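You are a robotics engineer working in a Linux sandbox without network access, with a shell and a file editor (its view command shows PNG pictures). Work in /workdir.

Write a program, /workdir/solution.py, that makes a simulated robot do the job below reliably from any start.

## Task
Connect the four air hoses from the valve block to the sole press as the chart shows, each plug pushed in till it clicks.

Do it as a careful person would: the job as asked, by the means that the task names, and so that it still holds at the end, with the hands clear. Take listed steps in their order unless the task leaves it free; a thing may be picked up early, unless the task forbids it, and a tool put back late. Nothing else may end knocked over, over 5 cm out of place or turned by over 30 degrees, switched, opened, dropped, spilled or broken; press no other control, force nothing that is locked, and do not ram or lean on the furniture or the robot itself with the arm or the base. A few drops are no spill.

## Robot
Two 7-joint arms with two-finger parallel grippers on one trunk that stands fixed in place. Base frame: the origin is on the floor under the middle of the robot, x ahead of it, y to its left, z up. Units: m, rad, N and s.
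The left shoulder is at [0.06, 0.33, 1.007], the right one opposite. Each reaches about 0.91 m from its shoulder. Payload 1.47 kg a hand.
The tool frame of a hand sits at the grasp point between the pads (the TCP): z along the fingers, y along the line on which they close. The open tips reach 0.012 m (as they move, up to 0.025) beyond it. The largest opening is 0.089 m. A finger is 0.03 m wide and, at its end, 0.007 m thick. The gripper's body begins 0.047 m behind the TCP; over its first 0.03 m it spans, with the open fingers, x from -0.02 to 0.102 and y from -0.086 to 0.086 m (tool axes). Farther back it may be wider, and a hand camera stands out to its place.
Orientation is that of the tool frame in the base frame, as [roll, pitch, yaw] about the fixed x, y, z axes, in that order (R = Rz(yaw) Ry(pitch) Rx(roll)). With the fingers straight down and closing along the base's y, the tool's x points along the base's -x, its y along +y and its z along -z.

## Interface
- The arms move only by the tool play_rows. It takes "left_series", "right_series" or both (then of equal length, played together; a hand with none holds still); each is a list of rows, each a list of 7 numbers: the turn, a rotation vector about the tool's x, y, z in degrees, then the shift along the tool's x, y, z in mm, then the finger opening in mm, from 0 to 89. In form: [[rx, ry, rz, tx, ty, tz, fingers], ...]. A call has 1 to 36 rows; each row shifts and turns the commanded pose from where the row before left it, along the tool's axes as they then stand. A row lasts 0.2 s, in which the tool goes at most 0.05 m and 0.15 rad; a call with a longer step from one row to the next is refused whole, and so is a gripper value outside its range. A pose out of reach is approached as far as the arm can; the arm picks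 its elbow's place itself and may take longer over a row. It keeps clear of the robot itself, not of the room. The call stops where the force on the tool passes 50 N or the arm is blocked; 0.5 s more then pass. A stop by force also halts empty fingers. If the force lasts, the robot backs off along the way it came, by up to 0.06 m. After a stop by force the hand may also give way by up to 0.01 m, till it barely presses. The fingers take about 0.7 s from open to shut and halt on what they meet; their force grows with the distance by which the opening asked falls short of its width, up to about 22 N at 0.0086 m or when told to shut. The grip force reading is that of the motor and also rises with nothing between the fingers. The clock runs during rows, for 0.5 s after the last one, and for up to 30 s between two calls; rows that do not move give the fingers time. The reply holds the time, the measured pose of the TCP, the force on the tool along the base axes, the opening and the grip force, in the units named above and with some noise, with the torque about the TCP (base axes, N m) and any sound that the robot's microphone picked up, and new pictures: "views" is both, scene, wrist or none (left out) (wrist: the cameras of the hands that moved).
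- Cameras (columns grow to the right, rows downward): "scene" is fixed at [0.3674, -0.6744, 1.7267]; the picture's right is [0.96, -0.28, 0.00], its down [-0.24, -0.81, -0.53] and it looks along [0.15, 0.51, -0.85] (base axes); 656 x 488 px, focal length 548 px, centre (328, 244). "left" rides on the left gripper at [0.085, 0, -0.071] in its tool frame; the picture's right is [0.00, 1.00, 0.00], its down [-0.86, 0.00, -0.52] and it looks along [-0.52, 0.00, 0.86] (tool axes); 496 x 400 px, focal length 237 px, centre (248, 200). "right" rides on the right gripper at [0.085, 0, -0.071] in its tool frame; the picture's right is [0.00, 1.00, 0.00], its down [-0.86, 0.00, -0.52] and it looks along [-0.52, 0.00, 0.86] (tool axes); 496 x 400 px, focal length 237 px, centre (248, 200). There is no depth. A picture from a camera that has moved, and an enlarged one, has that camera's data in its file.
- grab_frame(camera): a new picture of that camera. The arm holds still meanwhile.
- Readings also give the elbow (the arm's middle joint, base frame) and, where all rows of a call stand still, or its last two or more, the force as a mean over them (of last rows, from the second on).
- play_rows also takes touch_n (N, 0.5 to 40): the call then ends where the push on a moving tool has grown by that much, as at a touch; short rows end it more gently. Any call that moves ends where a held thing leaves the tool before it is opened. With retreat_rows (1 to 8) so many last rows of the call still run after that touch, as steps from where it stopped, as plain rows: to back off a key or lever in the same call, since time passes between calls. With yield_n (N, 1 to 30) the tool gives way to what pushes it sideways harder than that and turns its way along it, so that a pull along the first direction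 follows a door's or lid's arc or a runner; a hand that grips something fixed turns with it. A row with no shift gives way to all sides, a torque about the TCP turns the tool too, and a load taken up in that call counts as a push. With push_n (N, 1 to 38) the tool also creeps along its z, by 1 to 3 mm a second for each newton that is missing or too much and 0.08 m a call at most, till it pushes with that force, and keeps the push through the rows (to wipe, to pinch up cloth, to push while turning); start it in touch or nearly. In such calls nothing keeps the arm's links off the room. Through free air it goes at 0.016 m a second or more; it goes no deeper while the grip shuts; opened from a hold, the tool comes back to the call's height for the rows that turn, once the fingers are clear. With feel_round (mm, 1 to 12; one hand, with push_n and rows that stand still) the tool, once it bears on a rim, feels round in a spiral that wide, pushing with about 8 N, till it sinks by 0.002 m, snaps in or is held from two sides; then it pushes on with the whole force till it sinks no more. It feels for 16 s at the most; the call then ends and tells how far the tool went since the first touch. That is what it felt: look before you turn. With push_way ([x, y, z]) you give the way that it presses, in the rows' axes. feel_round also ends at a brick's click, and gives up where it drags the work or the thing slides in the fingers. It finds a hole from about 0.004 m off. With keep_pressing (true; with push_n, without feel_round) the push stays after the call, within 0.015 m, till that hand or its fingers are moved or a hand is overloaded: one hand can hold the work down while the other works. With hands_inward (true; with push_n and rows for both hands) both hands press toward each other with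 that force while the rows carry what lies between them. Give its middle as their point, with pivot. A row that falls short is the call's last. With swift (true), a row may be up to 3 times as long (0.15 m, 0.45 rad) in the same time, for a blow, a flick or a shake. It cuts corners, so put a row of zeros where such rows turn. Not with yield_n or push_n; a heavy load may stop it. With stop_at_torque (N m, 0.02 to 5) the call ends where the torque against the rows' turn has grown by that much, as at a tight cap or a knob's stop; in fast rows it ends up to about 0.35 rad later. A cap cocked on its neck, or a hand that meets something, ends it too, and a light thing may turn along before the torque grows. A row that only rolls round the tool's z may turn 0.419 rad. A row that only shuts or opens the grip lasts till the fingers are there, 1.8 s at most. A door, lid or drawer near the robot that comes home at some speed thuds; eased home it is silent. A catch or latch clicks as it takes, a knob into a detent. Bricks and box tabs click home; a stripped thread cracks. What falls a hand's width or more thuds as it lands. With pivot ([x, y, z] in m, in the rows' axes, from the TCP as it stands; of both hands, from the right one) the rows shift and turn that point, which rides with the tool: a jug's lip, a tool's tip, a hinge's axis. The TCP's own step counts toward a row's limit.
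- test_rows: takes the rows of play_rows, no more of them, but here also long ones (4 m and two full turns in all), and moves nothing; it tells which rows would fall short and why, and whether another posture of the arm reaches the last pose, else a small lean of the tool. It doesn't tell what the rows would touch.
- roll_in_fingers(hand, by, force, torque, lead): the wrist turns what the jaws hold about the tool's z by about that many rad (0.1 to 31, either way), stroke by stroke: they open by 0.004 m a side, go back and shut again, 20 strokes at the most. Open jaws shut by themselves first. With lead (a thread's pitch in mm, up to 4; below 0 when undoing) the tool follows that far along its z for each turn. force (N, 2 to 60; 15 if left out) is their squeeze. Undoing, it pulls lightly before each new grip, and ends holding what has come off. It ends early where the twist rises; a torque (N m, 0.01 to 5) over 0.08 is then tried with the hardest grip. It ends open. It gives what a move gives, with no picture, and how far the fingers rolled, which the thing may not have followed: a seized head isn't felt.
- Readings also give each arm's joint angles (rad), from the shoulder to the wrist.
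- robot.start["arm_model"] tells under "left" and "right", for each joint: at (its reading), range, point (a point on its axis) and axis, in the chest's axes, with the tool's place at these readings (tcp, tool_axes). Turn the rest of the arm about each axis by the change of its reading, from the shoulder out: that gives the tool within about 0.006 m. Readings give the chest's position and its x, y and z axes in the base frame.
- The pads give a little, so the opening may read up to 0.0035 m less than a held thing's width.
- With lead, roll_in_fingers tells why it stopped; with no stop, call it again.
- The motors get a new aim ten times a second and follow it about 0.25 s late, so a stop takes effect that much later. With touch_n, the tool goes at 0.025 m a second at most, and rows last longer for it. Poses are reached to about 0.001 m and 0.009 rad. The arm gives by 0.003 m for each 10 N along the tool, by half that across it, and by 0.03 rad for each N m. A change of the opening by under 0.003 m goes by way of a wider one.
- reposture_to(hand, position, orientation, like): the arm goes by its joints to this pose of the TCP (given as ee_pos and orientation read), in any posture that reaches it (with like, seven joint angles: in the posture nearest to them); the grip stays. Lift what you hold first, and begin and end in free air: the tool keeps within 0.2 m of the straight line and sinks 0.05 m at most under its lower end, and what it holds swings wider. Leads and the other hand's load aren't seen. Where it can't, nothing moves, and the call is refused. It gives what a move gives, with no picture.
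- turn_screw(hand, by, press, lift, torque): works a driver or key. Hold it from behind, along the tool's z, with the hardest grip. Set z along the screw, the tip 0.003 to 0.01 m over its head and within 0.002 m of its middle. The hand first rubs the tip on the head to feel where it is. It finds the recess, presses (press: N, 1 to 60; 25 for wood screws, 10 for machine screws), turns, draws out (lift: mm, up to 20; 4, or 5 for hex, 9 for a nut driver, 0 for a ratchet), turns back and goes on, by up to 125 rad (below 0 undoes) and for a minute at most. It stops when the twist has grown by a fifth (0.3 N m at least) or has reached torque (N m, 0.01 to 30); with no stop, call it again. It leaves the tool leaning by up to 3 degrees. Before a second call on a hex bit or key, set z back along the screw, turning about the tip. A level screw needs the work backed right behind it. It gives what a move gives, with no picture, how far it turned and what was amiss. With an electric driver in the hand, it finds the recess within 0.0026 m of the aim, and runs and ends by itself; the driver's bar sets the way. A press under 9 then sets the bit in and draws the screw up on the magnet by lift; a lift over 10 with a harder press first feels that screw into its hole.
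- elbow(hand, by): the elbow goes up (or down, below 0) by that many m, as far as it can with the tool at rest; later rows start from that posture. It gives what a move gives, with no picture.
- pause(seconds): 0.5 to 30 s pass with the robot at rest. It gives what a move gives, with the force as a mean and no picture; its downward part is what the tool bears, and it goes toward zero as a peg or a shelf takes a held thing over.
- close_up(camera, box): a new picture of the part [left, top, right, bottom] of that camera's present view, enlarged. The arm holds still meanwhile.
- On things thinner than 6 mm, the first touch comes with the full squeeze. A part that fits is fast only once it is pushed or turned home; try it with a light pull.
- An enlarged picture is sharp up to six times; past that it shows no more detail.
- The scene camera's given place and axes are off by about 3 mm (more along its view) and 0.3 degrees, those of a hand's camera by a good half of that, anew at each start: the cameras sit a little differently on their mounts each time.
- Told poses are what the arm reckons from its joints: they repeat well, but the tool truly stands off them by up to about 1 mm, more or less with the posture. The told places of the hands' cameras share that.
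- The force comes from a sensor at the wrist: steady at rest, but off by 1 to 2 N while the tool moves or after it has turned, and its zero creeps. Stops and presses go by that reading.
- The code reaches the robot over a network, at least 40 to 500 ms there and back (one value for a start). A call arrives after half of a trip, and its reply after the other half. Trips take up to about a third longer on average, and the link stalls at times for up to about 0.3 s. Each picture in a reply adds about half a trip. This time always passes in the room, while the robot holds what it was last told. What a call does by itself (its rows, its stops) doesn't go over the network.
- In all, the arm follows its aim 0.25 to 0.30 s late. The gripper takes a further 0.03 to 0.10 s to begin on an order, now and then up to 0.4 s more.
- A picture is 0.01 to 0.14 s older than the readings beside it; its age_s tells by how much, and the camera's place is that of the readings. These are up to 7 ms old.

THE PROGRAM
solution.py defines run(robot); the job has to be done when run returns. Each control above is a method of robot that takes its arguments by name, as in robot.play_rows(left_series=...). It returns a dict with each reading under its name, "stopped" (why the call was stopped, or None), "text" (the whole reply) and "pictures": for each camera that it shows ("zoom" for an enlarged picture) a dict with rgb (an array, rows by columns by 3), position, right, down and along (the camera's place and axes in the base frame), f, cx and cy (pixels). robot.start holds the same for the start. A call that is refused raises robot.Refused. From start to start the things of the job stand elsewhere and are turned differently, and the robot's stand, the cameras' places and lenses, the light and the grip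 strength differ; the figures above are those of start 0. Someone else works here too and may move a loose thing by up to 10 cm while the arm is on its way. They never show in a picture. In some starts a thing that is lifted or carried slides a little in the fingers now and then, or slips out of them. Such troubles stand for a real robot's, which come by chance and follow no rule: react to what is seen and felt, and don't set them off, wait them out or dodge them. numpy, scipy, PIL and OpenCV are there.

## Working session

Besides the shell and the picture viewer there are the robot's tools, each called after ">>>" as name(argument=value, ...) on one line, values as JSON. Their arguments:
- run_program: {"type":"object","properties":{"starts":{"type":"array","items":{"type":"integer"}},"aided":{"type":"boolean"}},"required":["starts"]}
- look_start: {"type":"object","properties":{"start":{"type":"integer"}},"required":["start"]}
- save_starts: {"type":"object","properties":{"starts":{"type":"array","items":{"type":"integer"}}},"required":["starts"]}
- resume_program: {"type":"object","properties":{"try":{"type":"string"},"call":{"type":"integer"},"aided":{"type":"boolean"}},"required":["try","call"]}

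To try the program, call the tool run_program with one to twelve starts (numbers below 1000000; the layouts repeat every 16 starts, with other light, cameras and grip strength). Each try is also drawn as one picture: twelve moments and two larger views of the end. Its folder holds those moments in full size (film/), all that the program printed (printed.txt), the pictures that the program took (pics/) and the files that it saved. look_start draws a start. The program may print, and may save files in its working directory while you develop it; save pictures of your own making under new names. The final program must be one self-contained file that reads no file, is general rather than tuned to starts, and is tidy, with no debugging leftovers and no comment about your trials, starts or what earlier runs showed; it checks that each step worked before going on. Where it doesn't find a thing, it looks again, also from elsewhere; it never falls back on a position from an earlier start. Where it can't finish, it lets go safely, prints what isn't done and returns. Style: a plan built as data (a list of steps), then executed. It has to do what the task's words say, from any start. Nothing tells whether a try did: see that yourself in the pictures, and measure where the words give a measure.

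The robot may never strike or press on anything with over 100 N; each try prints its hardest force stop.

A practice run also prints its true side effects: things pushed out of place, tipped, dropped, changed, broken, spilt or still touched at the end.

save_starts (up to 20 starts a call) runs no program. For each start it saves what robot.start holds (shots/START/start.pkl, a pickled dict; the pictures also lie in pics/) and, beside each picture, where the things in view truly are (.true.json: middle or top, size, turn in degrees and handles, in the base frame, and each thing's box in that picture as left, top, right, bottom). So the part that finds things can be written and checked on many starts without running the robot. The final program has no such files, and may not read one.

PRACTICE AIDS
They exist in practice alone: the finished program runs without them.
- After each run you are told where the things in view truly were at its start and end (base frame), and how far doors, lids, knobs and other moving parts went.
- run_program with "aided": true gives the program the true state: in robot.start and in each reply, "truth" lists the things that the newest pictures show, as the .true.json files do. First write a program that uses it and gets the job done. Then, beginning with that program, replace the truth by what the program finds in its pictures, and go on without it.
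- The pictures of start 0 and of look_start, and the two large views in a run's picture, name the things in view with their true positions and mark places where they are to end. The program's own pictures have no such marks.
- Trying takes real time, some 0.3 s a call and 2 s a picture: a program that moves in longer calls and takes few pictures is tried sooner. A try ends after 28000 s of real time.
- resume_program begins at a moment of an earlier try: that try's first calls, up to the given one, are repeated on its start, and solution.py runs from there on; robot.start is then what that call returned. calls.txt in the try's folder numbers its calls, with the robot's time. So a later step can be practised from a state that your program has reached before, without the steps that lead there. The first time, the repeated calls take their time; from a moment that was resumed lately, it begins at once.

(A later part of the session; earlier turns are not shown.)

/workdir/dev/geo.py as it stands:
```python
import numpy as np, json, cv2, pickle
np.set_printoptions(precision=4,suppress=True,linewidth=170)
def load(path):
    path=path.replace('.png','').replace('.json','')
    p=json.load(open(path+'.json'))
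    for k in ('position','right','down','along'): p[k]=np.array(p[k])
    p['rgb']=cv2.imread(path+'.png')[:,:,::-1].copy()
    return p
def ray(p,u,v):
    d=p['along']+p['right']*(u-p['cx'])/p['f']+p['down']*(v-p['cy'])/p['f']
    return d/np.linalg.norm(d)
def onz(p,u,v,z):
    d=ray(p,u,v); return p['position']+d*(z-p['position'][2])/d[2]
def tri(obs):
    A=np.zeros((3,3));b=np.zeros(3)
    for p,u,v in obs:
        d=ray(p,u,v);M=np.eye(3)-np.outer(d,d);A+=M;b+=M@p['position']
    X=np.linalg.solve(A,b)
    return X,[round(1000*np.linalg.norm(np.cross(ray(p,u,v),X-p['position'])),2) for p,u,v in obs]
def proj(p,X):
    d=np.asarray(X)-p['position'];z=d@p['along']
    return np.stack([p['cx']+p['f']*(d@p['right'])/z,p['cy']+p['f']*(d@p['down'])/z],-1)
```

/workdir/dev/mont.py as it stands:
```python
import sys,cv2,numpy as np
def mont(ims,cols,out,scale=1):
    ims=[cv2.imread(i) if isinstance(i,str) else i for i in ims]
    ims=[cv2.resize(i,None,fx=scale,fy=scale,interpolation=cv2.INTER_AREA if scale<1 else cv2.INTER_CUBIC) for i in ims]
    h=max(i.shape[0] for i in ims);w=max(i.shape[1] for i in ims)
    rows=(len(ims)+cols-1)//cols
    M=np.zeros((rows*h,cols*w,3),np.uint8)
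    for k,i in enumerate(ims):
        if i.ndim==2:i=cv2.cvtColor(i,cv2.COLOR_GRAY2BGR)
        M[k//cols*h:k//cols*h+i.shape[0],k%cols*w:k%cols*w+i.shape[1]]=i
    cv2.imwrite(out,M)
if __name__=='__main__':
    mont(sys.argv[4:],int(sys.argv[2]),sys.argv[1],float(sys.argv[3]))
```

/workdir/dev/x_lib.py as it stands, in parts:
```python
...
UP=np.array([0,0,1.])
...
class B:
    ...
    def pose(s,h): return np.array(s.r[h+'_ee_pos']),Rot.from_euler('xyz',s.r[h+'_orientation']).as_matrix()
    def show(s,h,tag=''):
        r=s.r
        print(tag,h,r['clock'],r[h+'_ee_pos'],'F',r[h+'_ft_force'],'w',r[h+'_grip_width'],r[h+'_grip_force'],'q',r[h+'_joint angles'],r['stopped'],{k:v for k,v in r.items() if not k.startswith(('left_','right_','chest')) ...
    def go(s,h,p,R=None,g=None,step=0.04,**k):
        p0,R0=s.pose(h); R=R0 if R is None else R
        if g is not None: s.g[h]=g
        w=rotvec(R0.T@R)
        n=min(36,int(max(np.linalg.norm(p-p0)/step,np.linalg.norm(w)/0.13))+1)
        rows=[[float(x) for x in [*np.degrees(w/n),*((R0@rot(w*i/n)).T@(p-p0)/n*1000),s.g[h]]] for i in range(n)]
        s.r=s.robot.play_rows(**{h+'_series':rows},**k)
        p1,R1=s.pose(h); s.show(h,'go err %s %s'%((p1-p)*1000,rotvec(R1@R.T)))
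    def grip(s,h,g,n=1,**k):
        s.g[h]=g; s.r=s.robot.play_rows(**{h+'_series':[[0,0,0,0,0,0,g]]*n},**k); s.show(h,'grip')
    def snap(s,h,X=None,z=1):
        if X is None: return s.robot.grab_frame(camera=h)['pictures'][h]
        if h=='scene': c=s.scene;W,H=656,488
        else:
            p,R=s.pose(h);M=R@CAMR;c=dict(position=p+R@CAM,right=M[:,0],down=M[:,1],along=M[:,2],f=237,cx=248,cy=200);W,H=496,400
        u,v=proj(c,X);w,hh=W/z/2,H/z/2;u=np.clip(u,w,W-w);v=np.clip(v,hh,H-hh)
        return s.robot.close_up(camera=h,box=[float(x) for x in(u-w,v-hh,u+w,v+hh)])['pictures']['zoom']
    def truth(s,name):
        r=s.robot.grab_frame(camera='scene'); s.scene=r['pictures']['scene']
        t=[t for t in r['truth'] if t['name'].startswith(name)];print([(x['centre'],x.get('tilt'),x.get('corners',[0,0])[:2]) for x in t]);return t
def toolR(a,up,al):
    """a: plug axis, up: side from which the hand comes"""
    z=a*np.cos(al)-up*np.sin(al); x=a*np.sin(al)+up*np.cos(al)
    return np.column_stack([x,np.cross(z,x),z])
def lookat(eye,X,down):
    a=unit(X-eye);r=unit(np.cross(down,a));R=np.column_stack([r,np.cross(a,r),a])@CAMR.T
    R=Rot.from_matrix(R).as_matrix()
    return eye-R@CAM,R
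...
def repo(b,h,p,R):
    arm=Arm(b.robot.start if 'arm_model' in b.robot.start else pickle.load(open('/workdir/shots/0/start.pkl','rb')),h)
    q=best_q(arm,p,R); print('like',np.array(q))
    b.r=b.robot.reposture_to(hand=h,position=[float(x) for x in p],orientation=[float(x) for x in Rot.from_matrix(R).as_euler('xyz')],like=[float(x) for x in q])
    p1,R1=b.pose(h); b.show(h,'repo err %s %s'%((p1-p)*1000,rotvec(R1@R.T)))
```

View /workdir/pics/a.png

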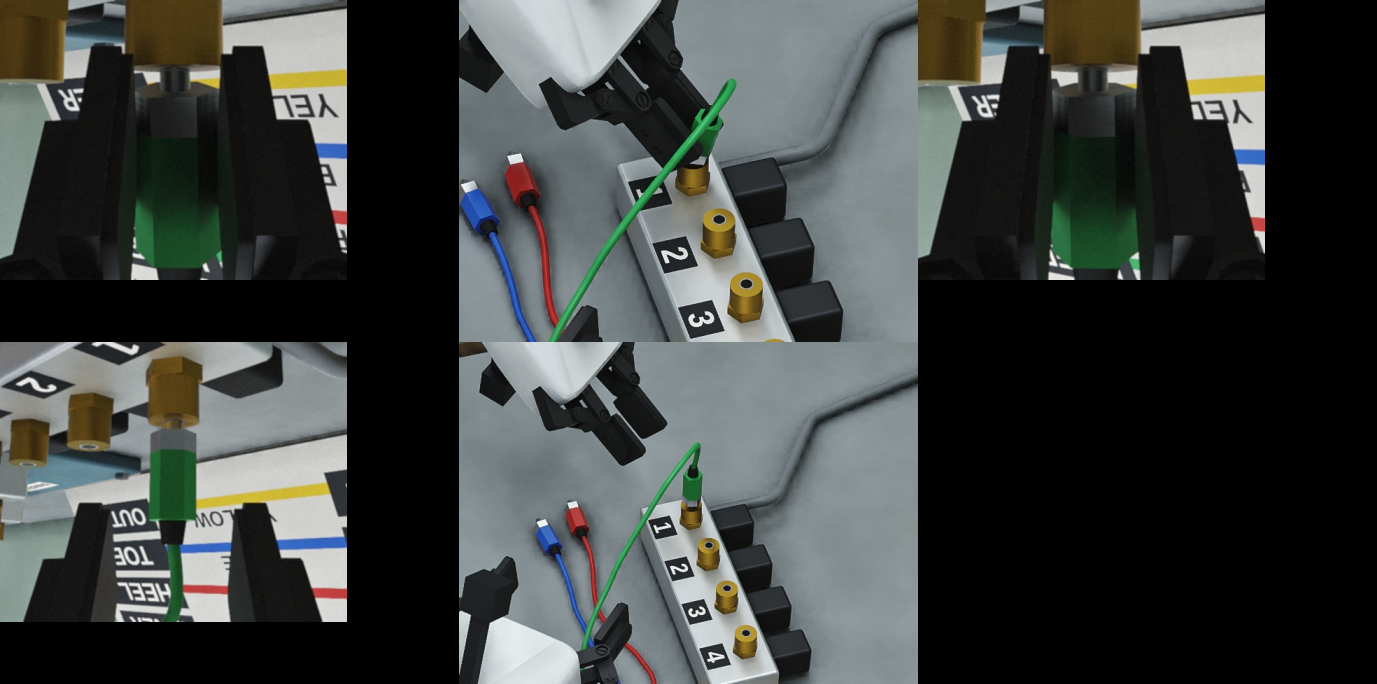

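```bash
cd /workdir; cat > dev/x2.py <<'E'
def run(robot):
    b=B(robot); h='left'; S=np.array([0.6542,0.2392,0.7985])
    p,R=b.pose(h); d=R.T@-UP
    def mv(v,n=1,**k):
        b.r=robot.play_rows(left_series=[[0,0,0,*map(float,R.T@v),0]]*n+[[0]*7]*3,**k); b.show(h,str(v.round(2))+str(b.r['left_orientation'])+str(b.r['left_torque']))
    mv(-UP,6); F0=np.array(b.r['left_ft_force'])
    for i in range(36):
        F=np.array(b.r['left_ft_force'])-F0
        v=np.array([0.35*F[0],0.35*F[1],-1.5]); 
        if F[2]>1.5: v[0]-=0.5
        mv(v)
        if i%4==3: b.truth('green')
        if b.r['left_ft_force'][2]>28 or 'click' in b.r['text']: break
    print(b.r['text'])
    b.snap(h,S+UP*0.012,4); b.truth('green');b.snap('scene',S,6)
    b.grip(h,28); b.go(h,b.pose(h)[0]-R[:,2]*0.06); b.snap(h,S+UP*0.02,3); b.truth('green');b.snap('scene',S,4)
E
cat dev/x_lib.py dev/x2.py > solution.py
```

```text
(no output)
```

>>> resume_program(try="004_start0", call=32, aided=true)

```text
start 0: the program ran to its end; ended at 83 s after 45 calls; force stops 0; side effects: none; picture: runs/007_start0/film.png
truly, at the start (base frame, m): green air hose middle [0.513, 0.108, 0.743]; green hose plug middle [0.475, 0.364, 0.747], turned -6.0 degrees; green hose plug middle [0.55, -0.151, 0.747], turned -8.0 degrees; red air hose middle [0.566, 0.103, 0.743]; red hose plug middle [0.566, 0.3, 0.747], turned -139.0 degrees; red hose plug middle [0.565, -0.095, 0.747], turned -127.0 degrees; blue air hose middle [0.48, 0.001, 0.743]; blue hose plug middle [0.534, 0.293, 0.747], turned 176.0 degrees; blue hose plug middle [0.456, -0.293, 0.747], turned 148.0 degrees; yellow air hose middle [0.523, -0.271, 0.743]; yellow hose plug middle [0.506, -0.064, 0.747], turned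 -132.0 degrees; yellow hose plug middle [0.539, -0.479, 0.747], turned -146.0 degrees
truly, at the end (base frame, m): green air hose middle [0.559, 0.086, 0.796]; green hose plug middle [0.654, 0.24, 0.81], turned -45.0 degrees; green hose plug middle [0.533, -0.151, 0.747], turned -172.0 degrees; red air hose middle [0.566, 0.103, 0.743]; red hose plug middle [0.566, 0.3, 0.747], turned -139.0 degrees; red hose plug middle [0.565, -0.095, 0.747], turned -127.0 degrees; blue air hose middle [0.51, -0.004, 0.744]; blue hose plug middle [0.536, 0.286, 0.747], turned -175.0 degrees; blue hose plug middle [0.456, -0.293, 0.747], turned 178.0 degrees; yellow air hose middle [0.523, -0.271, 0.743]; yellow hose plug middle [0.506, -0.064, 0.747], turned -158.0 degrees; yellow hose plug middle [0.539, -0.479, 0.747], turned -146.0 degrees; hose chart middle [0.979, 0.032, 0.873], turned -91.0 degrees
, 0.8149] F [0.6, 0.5, 24.9] w 0.0161 21.8 q [-0.227, 0.445, 0.291, 2.094, 1.6, 0.414, 0.883] None {}
[-0.22 -0.07 -1.5 ][3.122, 0.813, 2.344][-0.43, -0.26, -0.02] left 74.8 [0.6376, 0.2553, 0.8109] F [2.5, 1.6, 21.6] w 0.0161 22.1 q [-0.225, 0.452, 0.29, 2.093, 1.607, 0.407, 0.876] None {}
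[ 0.44  0.32 -1.5 ][3.121, 0.815, 2.344][-0.38, -0.27, 0.06] left 76.2 [0.6375, 0.2553, 0.8109] F [1.5, 0.2, 23.6] w 0.0161 21.9 q [-0.225, 0.454, 0.291, 2.093, 1.609, 0.408, 0.873] None {}
[ 0.09 -0.17 -1.5 ][3.121, 0.815, 2.344][-0.43, -0.25, 0.03] left 77.7 [0.6375, 0.2553, 0.8108] F [-2.1, 1.8, 27.8] w 0.0161 21.5 q [-0.227, 0.454, 0.291, 2.093, 1.613, 0.408, 0.869] None {}
[([0.559, 0.086, 0.796], None, [[0.656, 0.24, 0.848], [0.654, 0.24, 0.832]]), ([0.654, 0.24, 0.81], 0, [0, 0]), ([0.533, -0.151, 0.747], 90, [0, 0])]
[-1.16  0.38 -1.5 ][3.121, 0.819, 2.342][-0.46, -0.28, -0.01] left 79.3 [0.6375, 0.2553, 0.8108] F [-0.8, 1.7, 28.5] w 0.0161 21.6 q [-0.227, 0.454, 0.291, 2.093, 1.618, 0.41, 0.862] None {}
clock: 79.3
left_ee_pos: [0.6375, 0.2553, 0.8108]
left_orientation: [3.121, 0.819, 2.342]
left_ft_force: [-0.8, 1.7, 28.5]
left_mean force: [-0.88, 1.51, 28.5]
left_torque: [-0.46, -0.28, -0.01]
left_grip_width: 0.0161
left_grip_force: 21.6
left_joint angles: [-0.227, 0.454, 0.291, 2.093, 1.618, 0.41, 0.862]
left_elbow: [0.2329, 0.3539, 1.2479]
right_ee_pos: [0.506, 0.091, 0.876]
right_orientation: [0.124, -1.543, -2.48]
right_ft_force: [0.8, 0.0, 0.2]
right_mean force: [0.57, -0.14, 0.14]
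right_torque: [-0.06, 0.02, 0.1]
right_grip_width: 0.0887
right_grip_force: 0.1
right_joint angles: [0.274, 0.527, 0.442, 2.332, 3.007, 1.248, 2.967]
right_elbow: [0.2351, -0.2571, 1.2359]
left joints allow a turn about the tool's z of: [3.84, -2.094]
chest position: [-0.0004, -0.0002, 1.007]
chest axes: [[1.0, 0.0, 0.0006], [0.0, 1.0, 0.0002], [-0.0006, -0.0002, 1.0]]
[([0.559, 0.086, 0.796], None, [[0.656, 0.24, 0.848], [0.654, 0.24, 0.832]]), ([0.654, 0.24, 0.81], 0, [0, 0]), ([0.533, -0.151, 0.747], 90, [0, 0])]
grip left 81.3 [0.6383, 0.2555, 0.8101] F [-0.5, 1.0, 0.3] w 0.0285 0.1 q [-0.227, 0.456, 0.29, 2.091, 1.623, 0.412, 0.859] None {}
go err [ -7.0202  -1.2563 -18.1008] [0.0127 0.0383 0.0002] left 82.6 [0.6012, 0.2842, 0.8344] F [-0.4, 1.0, 0.3] w 0.0285 0.0 q [-0.271, 0.295, 0.257, 2.236, 1.491, 0.476, 0.979] None {}
[([0.559, 0.086, 0.796], None, [[0.656, 0.24, 0.848], [0.654, 0.24, 0.832]]), ([0.654, 0.24, 0.81], 0, [0, 0]), ([0.533, -0.151, 0.747], 90, [0, 0])]
```

```bash
cd /workdir; R=$(ls -d runs/* | tail -1); grep -v -e ^right -e ^chest $R/printed.txt | sed 's/ q \[[^]]*\]//' | cut -c1-260; P=$R/pics; python3 dev/mont.py pics/a.png 4 0.6 $(ls $P/*.png | grep -v -e 000_ -e _scene | tail -4)
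```

```text
[-0. -0. -1.][3.14, 0.786, 2.356][-0.06, 0.0, 0.0] left 35.6 [0.6395, 0.2537, 0.8345] F [-0.2, 0.7, 0.2] w 0.0161 21.5 None {}
[ 0.   0.  -1.5][3.14, 0.786, 2.356][-0.02, 0.03, 0.01] left 37.0 [0.6398, 0.254, 0.832] F [-0.1, 0.5, 0.4] w 0.0161 22.0 None {}
[ 0.03 -0.07 -1.5 ][3.14, 0.786, 2.356][-0.08, 0.0, 0.0] left 38.5 [0.6397, 0.2538, 0.8311] F [-0.4, 1.1, 0.4] w 0.0161 21.9 None {}
[-0.07  0.14 -1.5 ][3.14, 0.786, 2.356][-0.05, 0.01, 0.01] left 39.9 [0.6396, 0.2537, 0.8296] F [-0.3, 0.9, 0.5] w 0.0161 22.0 None {}
[-0.03  0.07 -1.5 ][3.142, 0.786, 2.356][-0.09, -0.01, -0.01] left 41.4 [0.6389, 0.2538, 0.8286] F [-1.7, 0.9, 0.2] w 0.0161 21.9 None {}
[([0.561, 0.085, 0.799], None, [[0.659, 0.237, 0.862], [0.655, 0.238, 0.841]]), ([0.655, 0.239, 0.82], 3, [0, 0]), ([0.533, -0.151, 0.747], 90, [0, 0])]
[-0.52  0.07 -1.5 ][3.141, 0.787, 2.356][-0.14, -0.04, -0.03] left 43.0 [0.639, 0.2536, 0.8274] F [-0.9, 0.9, 2.4] w 0.0161 22.4 None {}
[-0.74  0.07 -1.5 ][-3.141, 0.789, 2.358][-0.12, -0.08, 0.0] left 44.5 [0.6391, 0.2539, 0.8266] F [1.2, 0.2, 3.7] w 0.0161 22.4 None {}
[-0.01 -0.17 -1.5 ][-3.141, 0.789, 2.358][-0.15, -0.12, 0.01] left 46.0 [0.639, 0.2537, 0.8259] F [0.4, 0.3, 4.4] w 0.0161 22.2 None {}
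[-0.29 -0.14 -1.5 ][-3.141, 0.791, 2.356][-0.16, -0.08, -0.01] left 47.4 [0.6388, 0.2539, 0.825] F [-0.2, 0.4, 5.8] w 0.0161 22.1 None {}
[([0.561, 0.085, 0.798], None, [[0.659, 0.237, 0.859], [0.655, 0.238, 0.838]]), ([0.655, 0.239, 0.816], 2, [0, 0]), ([0.533, -0.151, 0.747], 90, [0, 0])]
[-0.5 -0.1 -1.5][3.136, 0.793, 2.354][-0.15, -0.15, 0.02] left 49.0 [0.6387, 0.2539, 0.8249] F [1.6, 0.8, 6.1] w 0.0161 21.9 None {}
[ 0.13  0.04 -1.5 ][3.138, 0.793, 2.354][-0.21, -0.08, -0.04] left 50.5 [0.6388, 0.2539, 0.824] F [-1.6, 0.8, 8.9] w 0.0161 22.0 None {}
[-0.99  0.04 -1.5 ][3.137, 0.794, 2.354][-0.2, -0.15, 0.0] left 51.9 [0.6386, 0.2538, 0.8239] F [-0.1, 1.0, 9.1] w 0.0161 21.7 None {}
[-0.46  0.11 -1.5 ][3.133, 0.798, 2.351][-0.24, -0.22, 0.01] left 53.4 [0.6388, 0.2538, 0.8232] F [0.5, 0.8, 10.8] w 0.0161 22.1 None {}
[([0.56, 0.085, 0.798], None, [[0.658, 0.237, 0.857], [0.655, 0.238, 0.836]]), ([0.654, 0.239, 0.815], 2, [0, 0]), ([0.533, -0.151, 0.747], 90, [0, 0])]
[-0.26  0.04 -1.5 ][3.133, 0.799, 2.351][-0.25, -0.19, 0.0] left 55.0 [0.6387, 0.2538, 0.8227] F [0.0, 0.8, 12.5] w 0.0161 22.2 None {}
[-0.43  0.04 -1.5 ][3.133, 0.798, 2.353][-0.23, -0.21, 0.02] left 56.5 [0.6386, 0.2539, 0.8195] F [1.5, 0.9, 9.2] w 0.0161 21.7 None {'heard': 'snap'}
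[ 0.09  0.07 -1.5 ][3.133, 0.799, 2.353][-0.27, -0.23, 0.02] left 57.9 [0.6386, 0.2539, 0.8191] F [0.5, 0.9, 11.0] w 0.0161 21.4 None {}
[-0.26  0.07 -1.5 ][3.131, 0.803, 2.351][-0.29, -0.29, 0.04] left 59.4 [0.6385, 0.254, 0.819] F [1.3, 0.5, 12.3] w 0.0161 21.9 None {}
[([0.559, 0.086, 0.796], None, [[0.658, 0.237, 0.853], [0.655, 0.239, 0.832]]), ([0.654, 0.239, 0.81], 2, [0, 0]), ([0.533, -0.151, 0.747], 90, [0, 0])]
[ 0.02 -0.07 -1.5 ][3.133, 0.803, 2.349][-0.31, -0.24, 0.0] left 61.0 [0.6385, 0.2541, 0.819] F [-1.7, 1.0, 15.1] w 0.0161 22.2 None {}
[-1.02  0.11 -1.5 ][3.129, 0.806, 2.348][-0.39, -0.32, -0.01] left 62.5 [0.6384, 0.2542, 0.8188] F [-1.3, 0.8, 17.0] w 0.0161 22.2 None {}
[-0.88  0.04 -1.5 ][3.128, 0.808, 2.347][-0.41, -0.32, 0.0] left 63.9 [0.6382, 0.2543, 0.8186] F [0.5, 1.3, 17.8] w 0.0161 22.2 None {}
[-0.26  0.21 -1.5 ][3.126, 0.81, 2.347][-0.41, -0.3, 0.01] left 65.4 [0.6382, 0.2545, 0.8185] F [-0.1, 1.1, 19.8] w 0.0161 21.5 None {}
[([0.559, 0.086, 0.796], None, [[0.657, 0.239, 0.853], [0.654, 0.24, 0.832]]), ([0.654, 0.24, 0.81], 0, [0, 0]), ([0.533, -0.151, 0.747], 90, [0, 0])]
[-0.46  0.14 -1.5 ][3.124, 0.811, 2.346][-0.36, -0.29, 0.04] left 67.0 [0.6382, 0.2546, 0.8165] F [1.7, 0.5, 20.0] w 0.0161 21.6 None {}
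[ 0.16 -0.07 -1.5 ][3.126, 0.811, 2.346][-0.39, -0.29, 0.02] left 68.7 [0.6383, 0.2546, 0.8152] F [-0.6, 1.0, 20.9] w 0.0161 21.6 None {}
[-0.64  0.11 -1.5 ][3.124, 0.813, 2.346][-0.4, -0.29, 0.01] left 70.2 [0.6383, 0.2546, 0.8151] F [0.1, 0.7, 22.9] w 0.0161 21.7 None {}
[-0.4  0.  -1.5][3.124, 0.815, 2.344][-0.42, -0.31, 0.0] left 71.7 [0.6383, 0.2546, 0.815] F [-0.7, 0.8, 24.5] w 0.0161 21.9 None {}
[([0.559, 0.086, 0.796], None, [[0.657, 0.239, 0.853], [0.654, 0.24, 0.832]]), ([0.654, 0.24, 0.81], 0, [0, 0]), ([0.533, -0.151, 0.747], 90, [0, 0])]
[-0.68  0.04 -1.5 ][3.122, 0.818, 2.343][-0.48, -0.38, 0.02] left 73.3 [0.6383, 0.2546, 0.8149] F [0.6, 0.5, 24.9] w 0.0161 21.8 None {}
[-0.22 -0.07 -1.5 ][3.122, 0.813, 2.344][-0.43, -0.26, -0.02] left 74.8 [0.6376, 0.2553, 0.8109] F [2.5, 1.6, 21.6] w 0.0161 22.1 None {}
[ 0.44  0.32 -1.5 ][3.121, 0.815, 2.344][-0.38, -0.27, 0.06] left 76.2 [0.6375, 0.2553, 0.8109] F [1.5, 0.2, 23.6] w 0.0161 21.9 None {}
[ 0.09 -0.17 -1.5 ][3.121, 0.815, 2.344][-0.43, -0.25, 0.03] left 77.7 [0.6375, 0.2553, 0.8108] F [-2.1, 1.8, 27.8] w 0.0161 21.5 None {}
[([0.559, 0.086, 0.796], None, [[0.656, 0.24, 0.848], [0.654, 0.24, 0.832]]), ([0.654, 0.24, 0.81], 0, [0, 0]), ([0.533, -0.151, 0.747], 90, [0, 0])]
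[-1.16  0.38 -1.5 ][3.121, 0.819, 2.342][-0.46, -0.28, -0.01] left 79.3 [0.6375, 0.2553, 0.8108] F [-0.8, 1.7, 28.5] w 0.0161 21.6 None {}
clock: 79.3
left_ee_pos: [0.6375, 0.2553, 0.8108]
left_orientation: [3.121, 0.819, 2.342]
left_ft_force: [-0.8, 1.7, 28.5]
left_mean force: [-0.88, 1.51, 28.5]
left_torque: [-0.46, -0.28, -0.01]
left_grip_width: 0.0161
left_grip_force: 21.6
left_joint angles: [-0.227, 0.454, 0.291, 2.093, 1.618, 0.41, 0.862]
left_elbow: [0.2329, 0.3539, 1.2479]
left joints allow a turn about the tool's z of: [3.84, -2.094]
[([0.559, 0.086, 0.796], None, [[0.656, 0.24, 0.848], [0.654, 0.24, 0.832]]), ([0.654, 0.24, 0.81], 0, [0, 0]), ([0.533, -0.151, 0.747], 90, [0, 0])]
grip left 81.3 [0.6383, 0.2555, 0.8101] F [-0.5, 1.0, 0.3] w 0.0285 0.1 None {}
go err [ -7.0202  -1.2563 -18.1008] [0.0127 0.0383 0.0002] left 82.6 [0.6012, 0.2842, 0.8344] F [-0.4, 1.0, 0.3] w 0.0285 0.0 None {}
[([0.559, 0.086, 0.796], None, [[0.656, 0.24, 0.848], [0.654, 0.24, 0.832]]), ([0.654, 0.24, 0.81], 0, [0, 0]), ([0.533, -0.151, 0.747], 90, [0, 0])]
```

View /workdir/pics/a.png

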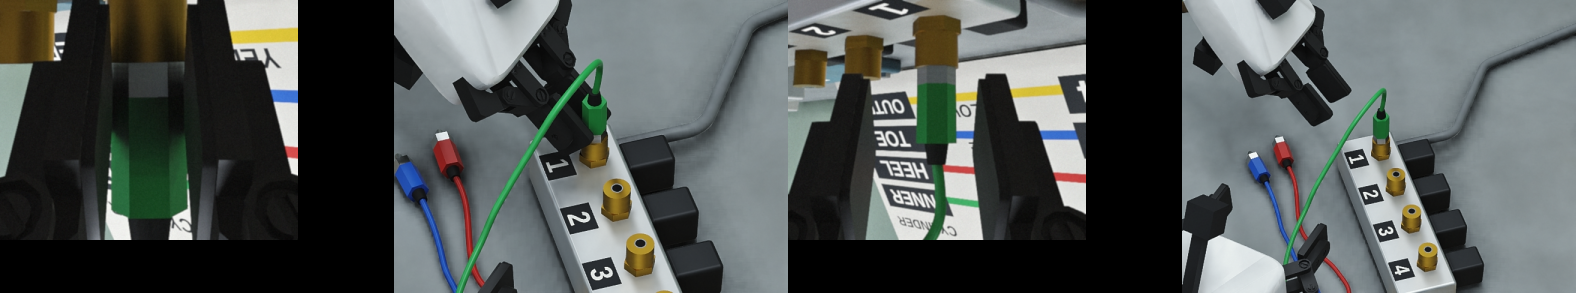

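```bash
cd /workdir; cat > dev/x3.py <<'E'
def run(robot):
    t=time.time()
    b=B(robot); A=np.array; back=A([-1.,0,0])
    repo(b,'left',*lookat(A([.45,.42,1.2]),A([.45,.40,.74]),back)); b.snap('left')
    repo(b,'right',*lookat(A([.45,-.42,1.2]),A([.45,-.40,.74]),back)); b.snap('right')
    b.go('right',*lookat(A([.64,-.15,1.12]),A([.64,-.15,.74]),back)); b.snap('right'); b.snap('right',A([.71,-.18,.81]),1.6)
    b.go('right',*lookat(A([.45,-.2,.92]),A([.7,-.2,.74]),back)); b.snap('right')
    b.go('right',*lookat(A([.45,-.42,1.2]),A([.45,-.40,.74]),back))
    b.go('left',*lookat(A([.6,.16,1.12]),A([.6,.16,.74]),back)); b.snap('left'); b.snap('left',A([.654,.16,.8]),2.4)
    b.go('left',*lookat(A([.58,.1,1.15]),A([.85,.07,.74]),back)); b.snap('left'); b.snap('left',A([.98,.03,.87]),1.8)
    b.go('left',*lookat(A([.475,.364,.9]),A([.475,.364,.74]),back)); b.snap('left',A([.475,.364,.747]),5)
    b.go('left',*lookat(A([.425,.364,.9]),A([.425,.364,.74]),back)); b.snap('left',A([.475,.364,.747]),5)
    b.go('left',*lookat(A([.475,.314,.9]),A([.475,.314,.74]),back)); b.snap('left',A([.475,.364,.747]),5)
    b.go('left',*lookat(A([.45,.414,.9]),A([.45,.414,.74]),back)); b.snap('left',A([.475,.364,.747]),5)
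    b.go('left',A([.5,.25,.95]),toolR(A([1.,0,0]),UP,np.pi/2),28)
    repo(b,'right',*lookat(A([.5,-.15,1.05]),A([.5,.25,1.05]),-UP)); b.snap('right'); b.snap('right',A([.52,.25,1.04]),2.4)
    b.go('left',A([.5,.25,.95]),toolR(A([0.,1,0]),UP,np.pi/2),28);  b.snap('right',A([.5,.25,1.04]),2.4)
    print(time.time()-t)
E
cat dev/x_lib.py dev/x3.py > solution.py
```

```text
(no output)
```

>>> run_program(starts=[0])

```text
start 0: the program crashed; ended at 31 s after 26 calls; force stops 0; side effects: none; picture: runs/008_start0/film.png
truly, at the start (base frame, m): green air hose middle [0.513, 0.108, 0.743]; green hose plug middle [0.475, 0.364, 0.747], turned -6.0 degrees; green hose plug middle [0.55, -0.151, 0.747], turned -8.0 degrees; red air hose middle [0.566, 0.103, 0.743]; red hose plug middle [0.566, 0.3, 0.747], turned -139.0 degrees; red hose plug middle [0.565, -0.095, 0.747], turned -127.0 degrees; blue air hose middle [0.48, 0.001, 0.743]; blue hose plug middle [0.534, 0.293, 0.747], turned 176.0 degrees; blue hose plug middle [0.456, -0.293, 0.747], turned 148.0 degrees; yellow air hose middle [0.523, -0.271, 0.743]; yellow hose plug middle [0.506, -0.064, 0.747], turned -132.0 degrees; yellow hose plug middle [0.539, -0.479, 0.747], turned -146.0 degrees
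truly, at the end (base frame, m): green air hose middle [0.513, 0.108, 0.743]; green hose plug middle [0.475, 0.364, 0.747], turned -6.0 degrees; green hose plug middle [0.55, -0.151, 0.747], turned -8.0 degrees; red air hose middle [0.566, 0.103, 0.743]; red hose plug middle [0.566, 0.3, 0.747], turned -139.0 degrees; red hose plug middle [0.565, -0.095, 0.747], turned -127.0 degrees; blue air hose middle [0.48, 0.001, 0.743]; blue hose plug middle [0.534, 0.293, 0.747], turned 176.0 degrees; blue hose plug middle [0.456, -0.293, 0.747], turned 148.0 degrees; yellow air hose middle [0.523, -0.271, 0.743]; yellow hose plug middle [0.506, -0.064, 0.747], turned -132.0 degrees; yellow hose plug middle [0.539, -0.479, 0.747], turned -146.0 degrees
 -2.794, -0.993, 2.564] None {}
go err [ 0.5136  0.3    -0.4013] [-0.0031 -0.0003  0.0041] left 17.9 [0.5644, 0.1603, 1.0149] F [-2.0, -1.3, -1.1] w 0.0887 0.1 q [-0.545, -0.211, 0.883, 2.251, -0.051, 0.515, 0.414] None {}
go err [-0.1907  0.033  -0.0493] [0.0029 0.0018 0.0003] left 19.9 [0.6071, 0.0922, 1.0429] F [-1.7, -1.1, -0.9] w 0.0887 0.0 q [-1.18, -0.62, 1.491, 2.356, -0.284, -0.227, 1.018] None {}
go err [1.7136 0.3    0.0987] [ 0.0048 -0.0053 -0.0061] left 23.5 [0.4406, 0.3643, 0.7954] F [-1.8, -1.0, -1.6] w 0.0887 0.0 q [-2.178, -0.297, 1.827, 2.873, -0.883, -0.557, 0.656] None {}
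go err [-0.1864  0.2     0.1987] [-0.0014 -0.0002 -0.0028] left 25.6 [0.3887, 0.3642, 0.7955] F [-2.2, -1.1, -1.5] w 0.0887 0.1 q [-2.014, -0.958, 1.593, 2.937, -1.105, -1.159, 1.082] None {}
go err [-0.0864 -0.7     0.1987] [-0.0031 -0.0003  0.0071] left 26.8 [0.4388, 0.3133, 0.7955] F [-2.0, -1.5, -1.6] w 0.0887 0.1 q [-1.829, -0.935, 1.609, 2.782, -1.129, -0.972, 1.377] None {}
go err [-0.0864  0.9    -0.5013] [-0.0014 -0.0002 -0.0028] left 28.3 [0.4138, 0.4149, 0.7948] F [-1.4, -1.0, -1.4] w 0.0887 0.0 q [-2.292, -0.96, 1.676, 2.786, -1.155, -1.199, 1.014] None {}
go err [ 1.3 -1.  -0.5] [0.0086 0.003  0.001 ] left 30.5 [0.5013, 0.249, 0.9495] F [-1.8, -0.9, -1.4] w 0.0276 0.0 q [-2.169, -0.993, 1.609, 1.569, -2.157, -1.538, 2.567] None {}
like [ 0.0439  0.56    0.0537  2.169   1.8698  2.0041 -2.688 ]
Traceback (most recent call last):
  File "solution.py", line 98, in run
    repo(b,'right',*lookat(A([.5,-.15,1.05]),A([.5,.25,1.05]),-UP)); b.snap('right'); b.snap('right',A([.52,.25,1.04]),2.4)
    ~~~~^^^^^^^^^^^^^^^^^^^^^^^^^^^^^^^^^^^^^^^^^^^^^^^^^^^^^^^^^^^
  File "solution.py", line 81, in repo
    b.r=b.robot.reposture_to(hand=h,position=[float(x) for x in p],orientation=[float(x) for x in Rot.from_matrix(R).as_euler('xyz')],like=[float(x) for x in q])
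        ~~~~~~~~~~~~~~~~~~~~^^^^^^^^^^^^^^^^^^^^^^^^^^^^^^^^^^^^^^^^^^^^^^^^^^^^^^^^^^^^^^^^^^^^^^^^^^^^^^^^^^^^^^^^^^^^^^^^^^^^^^^^^^^^^^^^^^^^^^^^^^^^^^^^^^^^^
Refused: it found no way there; nothing moved
```

```bash
cd /workdir; R=$(ls -d runs/* | tail -1); P=$R/pics; ls $P/*.png | xargs -n1 basename | tr '\n' ' '; python3 dev/mont.py pics/a.png 4 0.9 $(ls $P/*.png | grep -v -e 000_ -e _scene)
```

```text
000_left.png 000_right.png 000_scene.png 002_left.png 005_right.png 007_right.png 008_zoom.png 011_right.png 015_left.png 016_zoom.png 018_left.png 019_zoom.png 022_zoom.png 024_zoom.png 026_zoom.png 028_zoom.png 
```

View /workdir/pics/a.png

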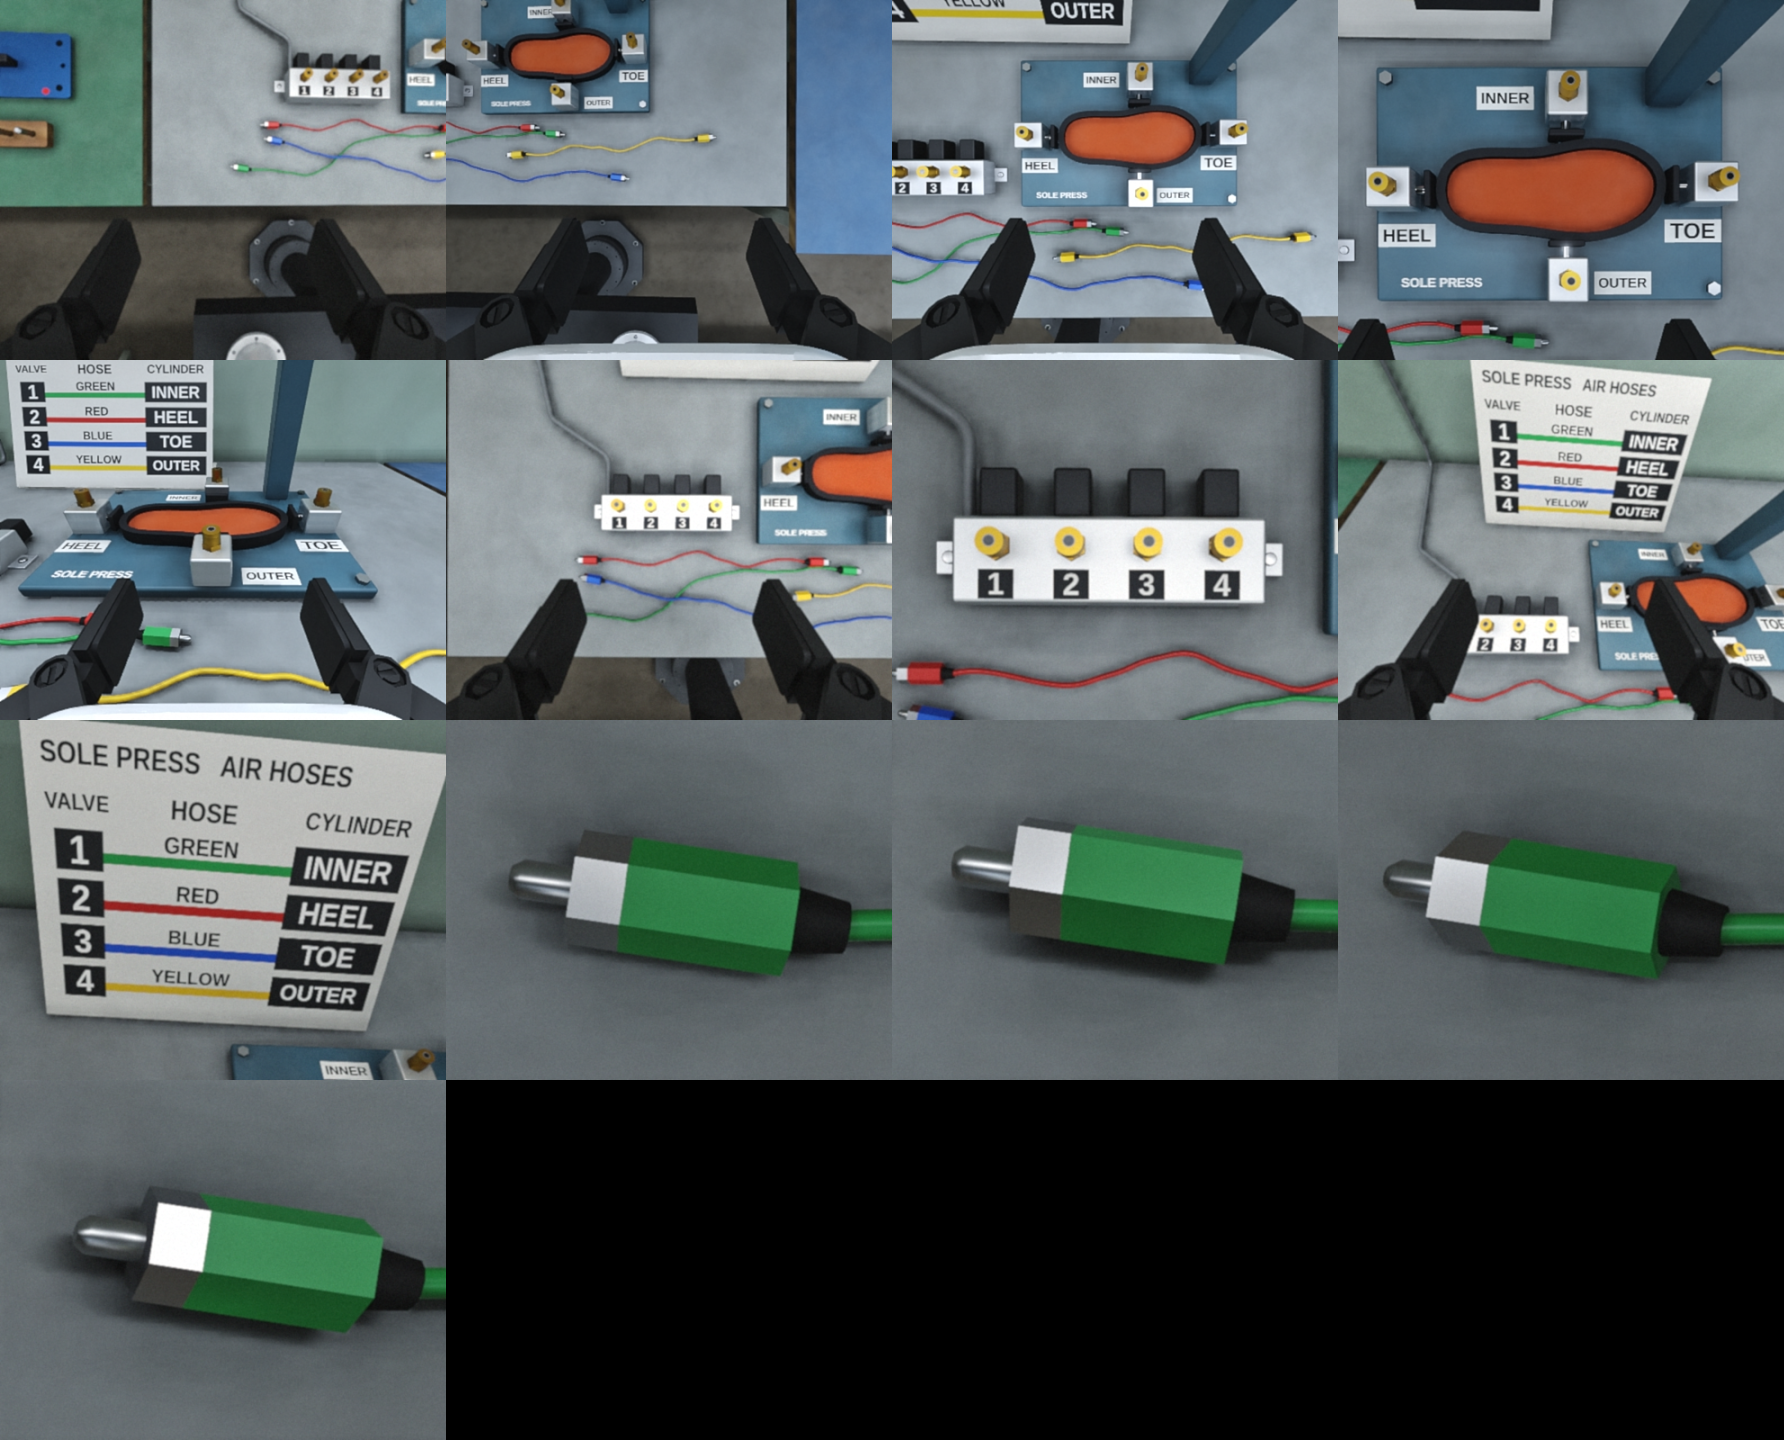

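```bash
cd /workdir; cat > dev/x3.py <<'E'
def run(robot):
    b=B(robot); A=np.array; back=A([-1.,0,0])
    repo(b,'left',A([.5,.3,.90]),toolR(A([1.,0,0]),UP,np.pi/2)); b.grip('left',28)
    repo(b,'right',*lookat(A([.5,-.15,1.02]),A([.5,.3,1.02]),-UP)); b.snap('right'); b.snap('right',A([.52,.3,1.02]),2.4)
    b.go('left',A([.5,.3,.90]),toolR(A([0.,-1,0]),UP,np.pi/2),28);  b.snap('right',A([.5,.3,1.02]),2.4)
E
cat dev/x_lib.py dev/x3.py > solution.py; head -8 runs/008_start0/printed.txt | cut -c1-220
```

```text
like [-0.3266 -0.7951 -0.0151  2.5235  0.2493  0.9222 -0.429 ]
repo err [ 0.2136 -0.0522  0.1998] [ 0.      0.0032 -0.0021] left 3.1 [0.4141, 0.4154, 1.0956] F [-2.0, -1.1, -1.4] w 0.0887 0.0 q [-0.332, -0.791, -0.01, 2.52, 0.255, 0.927, -0.435] None {}
like [-0.3261 -0.7945 -0.0149  2.5234  0.2495  0.9219 -0.4288]
repo err [-0.6864 -0.4478  0.6998] [ 0.0032 -0.0029  0.0002] right 6.3 [0.4132, -0.4159, 1.0961] F [-0.5, 0.2, 0.1] w 0.0887 0.0 q [-0.339, -0.798, -0.009, 2.524, 0.262, 0.925, -0.438] None {}
go err [ 0.2136  0.8    -2.5013] [-0.0014  0.0038 -0.0038] right 9.1 [0.6041, -0.1492, 1.0128] F [-0.2, -0.1, -0.3] w 0.0887 0.0 q [-0.504, 0.01, 0.867, 2.094, -0.372, 0.56, 0.634] None {}
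go err [ 0.3348 -1.1     0.8833] [0.0003 0.0025 0.0076] right 12.2 [0.5142, -0.2011, 0.8304] F [0.1, -0.1, 0.0] w 0.0887 0.0 q [-0.536, 0.588, 0.873, 2.766, -2.89, 1.623, 2.723] None {}
go err [-2.0864  1.0522  0.2998] [-0.0003 -0.0058 -0.0039] right 15.5 [0.4118, -0.4144, 1.0957] F [0.3, -0.2, -0.1] w 0.0887 0.0 q [-0.527, -0.314, 0.054, 2.005, -2.794, -0.993, 2.564] None {}
go err [ 0.5136  0.3    -0.4013] [-0.0031 -0.0003  0.0041] left 17.9 [0.5644, 0.1603, 1.0149] F [-2.0, -1.3, -1.1] w 0.0887 0.1 q [-0.545, -0.211, 0.883, 2.251, -0.051, 0.515, 0.414] None {}
```

>>> run_program(starts=[0], aided=true)

```text
start 0: the program crashed; ended at 5 s after 3 calls; force stops 0; side effects: none; picture: runs/009_start0/film.png
truly, at the start (base frame, m): green air hose middle [0.513, 0.108, 0.743]; green hose plug middle [0.475, 0.364, 0.747], turned -6.0 degrees; green hose plug middle [0.55, -0.151, 0.747], turned -8.0 degrees; red air hose middle [0.566, 0.103, 0.743]; red hose plug middle [0.566, 0.3, 0.747], turned -139.0 degrees; red hose plug middle [0.565, -0.095, 0.747], turned -127.0 degrees; blue air hose middle [0.48, 0.001, 0.743]; blue hose plug middle [0.534, 0.293, 0.747], turned 176.0 degrees; blue hose plug middle [0.456, -0.293, 0.747], turned 148.0 degrees; yellow air hose middle [0.523, -0.271, 0.743]; yellow hose plug middle [0.506, -0.064, 0.747], turned -132.0 degrees; yellow hose plug middle [0.539, -0.479, 0.747], turned -146.0 degrees
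truly, at the end (base frame, m): green air hose middle [0.513, 0.108, 0.743]; green hose plug middle [0.475, 0.364, 0.747], turned -6.0 degrees; green hose plug middle [0.55, -0.151, 0.747], turned -8.0 degrees; red air hose middle [0.566, 0.103, 0.743]; red hose plug middle [0.566, 0.3, 0.747], turned -139.0 degrees; red hose plug middle [0.565, -0.095, 0.747], turned -127.0 degrees; blue air hose middle [0.48, 0.001, 0.743]; blue hose plug middle [0.534, 0.293, 0.747], turned 176.0 degrees; blue hose plug middle [0.456, -0.293, 0.747], turned 148.0 degrees; yellow air hose middle [0.523, -0.271, 0.743]; yellow hose plug middle [0.506, -0.064, 0.747], turned -132.0 degrees; yellow hose plug middle [0.539, -0.479, 0.747], turned -146.0 degrees
like [ 0.073  -0.0116 -0.0052  2.2577 -0.0002  0.8952  0.068 ]
repo err [-0.6 -0.1 -0.3] [-0.0036  0.     -0.    ] left 3.7 [0.4994, 0.2999, 0.8997] F [-2.0, -0.7, -1.4] w 0.0887 0.0 q [0.246, -0.012, -0.18, 2.26, 0.002, 0.894, 0.066] None {}
grip left 5.1 [0.4995, 0.2997, 0.8998] F [-2.0, -0.7, -1.2] w 0.0276 0.1 q [0.246, -0.012, -0.18, 2.26, 0.002, 0.894, 0.065] None {}
like [ 0.0153  0.6484  0.0809  2.1323  1.829   2.0034 -2.746 ]
Traceback (most recent call last):
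  File "solution.py", line 86, in run
    repo(b,'right',*lookat(A([.5,-.15,1.02]),A([.5,.3,1.02]),-UP)); b.snap('right'); b.snap('right',A([.52,.3,1.02]),2.4)
    ~~~~^^^^^^^^^^^^^^^^^^^^^^^^^^^^^^^^^^^^^^^^^^^^^^^^^^^^^^^^^^
  File "solution.py", line 81, in repo
    b.r=b.robot.reposture_to(hand=h,position=[float(x) for x in p],orientation=[float(x) for x in Rot.from_matrix(R).as_euler('xyz')],like=[float(x) for x in q])
        ~~~~~~~~~~~~~~~~~~~~^^^^^^^^^^^^^^^^^^^^^^^^^^^^^^^^^^^^^^^^^^^^^^^^^^^^^^^^^^^^^^^^^^^^^^^^^^^^^^^^^^^^^^^^^^^^^^^^^^^^^^^^^^^^^^^^^^^^^^^^^^^^^^^^^^^^^
Refused: it found no way there; nothing moved
```

```bash
cd /workdir; R=$(ls -d runs/* | tail -1); python3 - $R <<'E'
import sys,glob; sys.path.insert(0,'dev')
from geo import *
out=[]
for k,f in enumerate(sorted(glob.glob(sys.argv[1]+'/pics/*zoom.png'))):
    p=load(f); im=cv2.resize((255*(p['rgb'][:,:,::-1]/255.)**.6).astype(np.uint8),None,fx=2,fy=2,interpolation=cv2.INTER_CUBIC)
    for x in range(-120,141,20):
        for z in range(-260,41,20):
            u,v=proj(p,[.5+x/1000,.3,.9-z/1000])*2+.5
            cv2.circle(im,(int(u),int(v)),2 if x%100 and z%100 else 3,(0,0,255) if x%100 and z%100 else (0,255,255),-1)
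    out.append(im)
cv2.imwrite('pics/a.png',np.hstack(out))
E
```

```text
Traceback (most recent call last):
  File "<stdin>", line 11, in <module>
ValueError: need at least one array to concatenate
```

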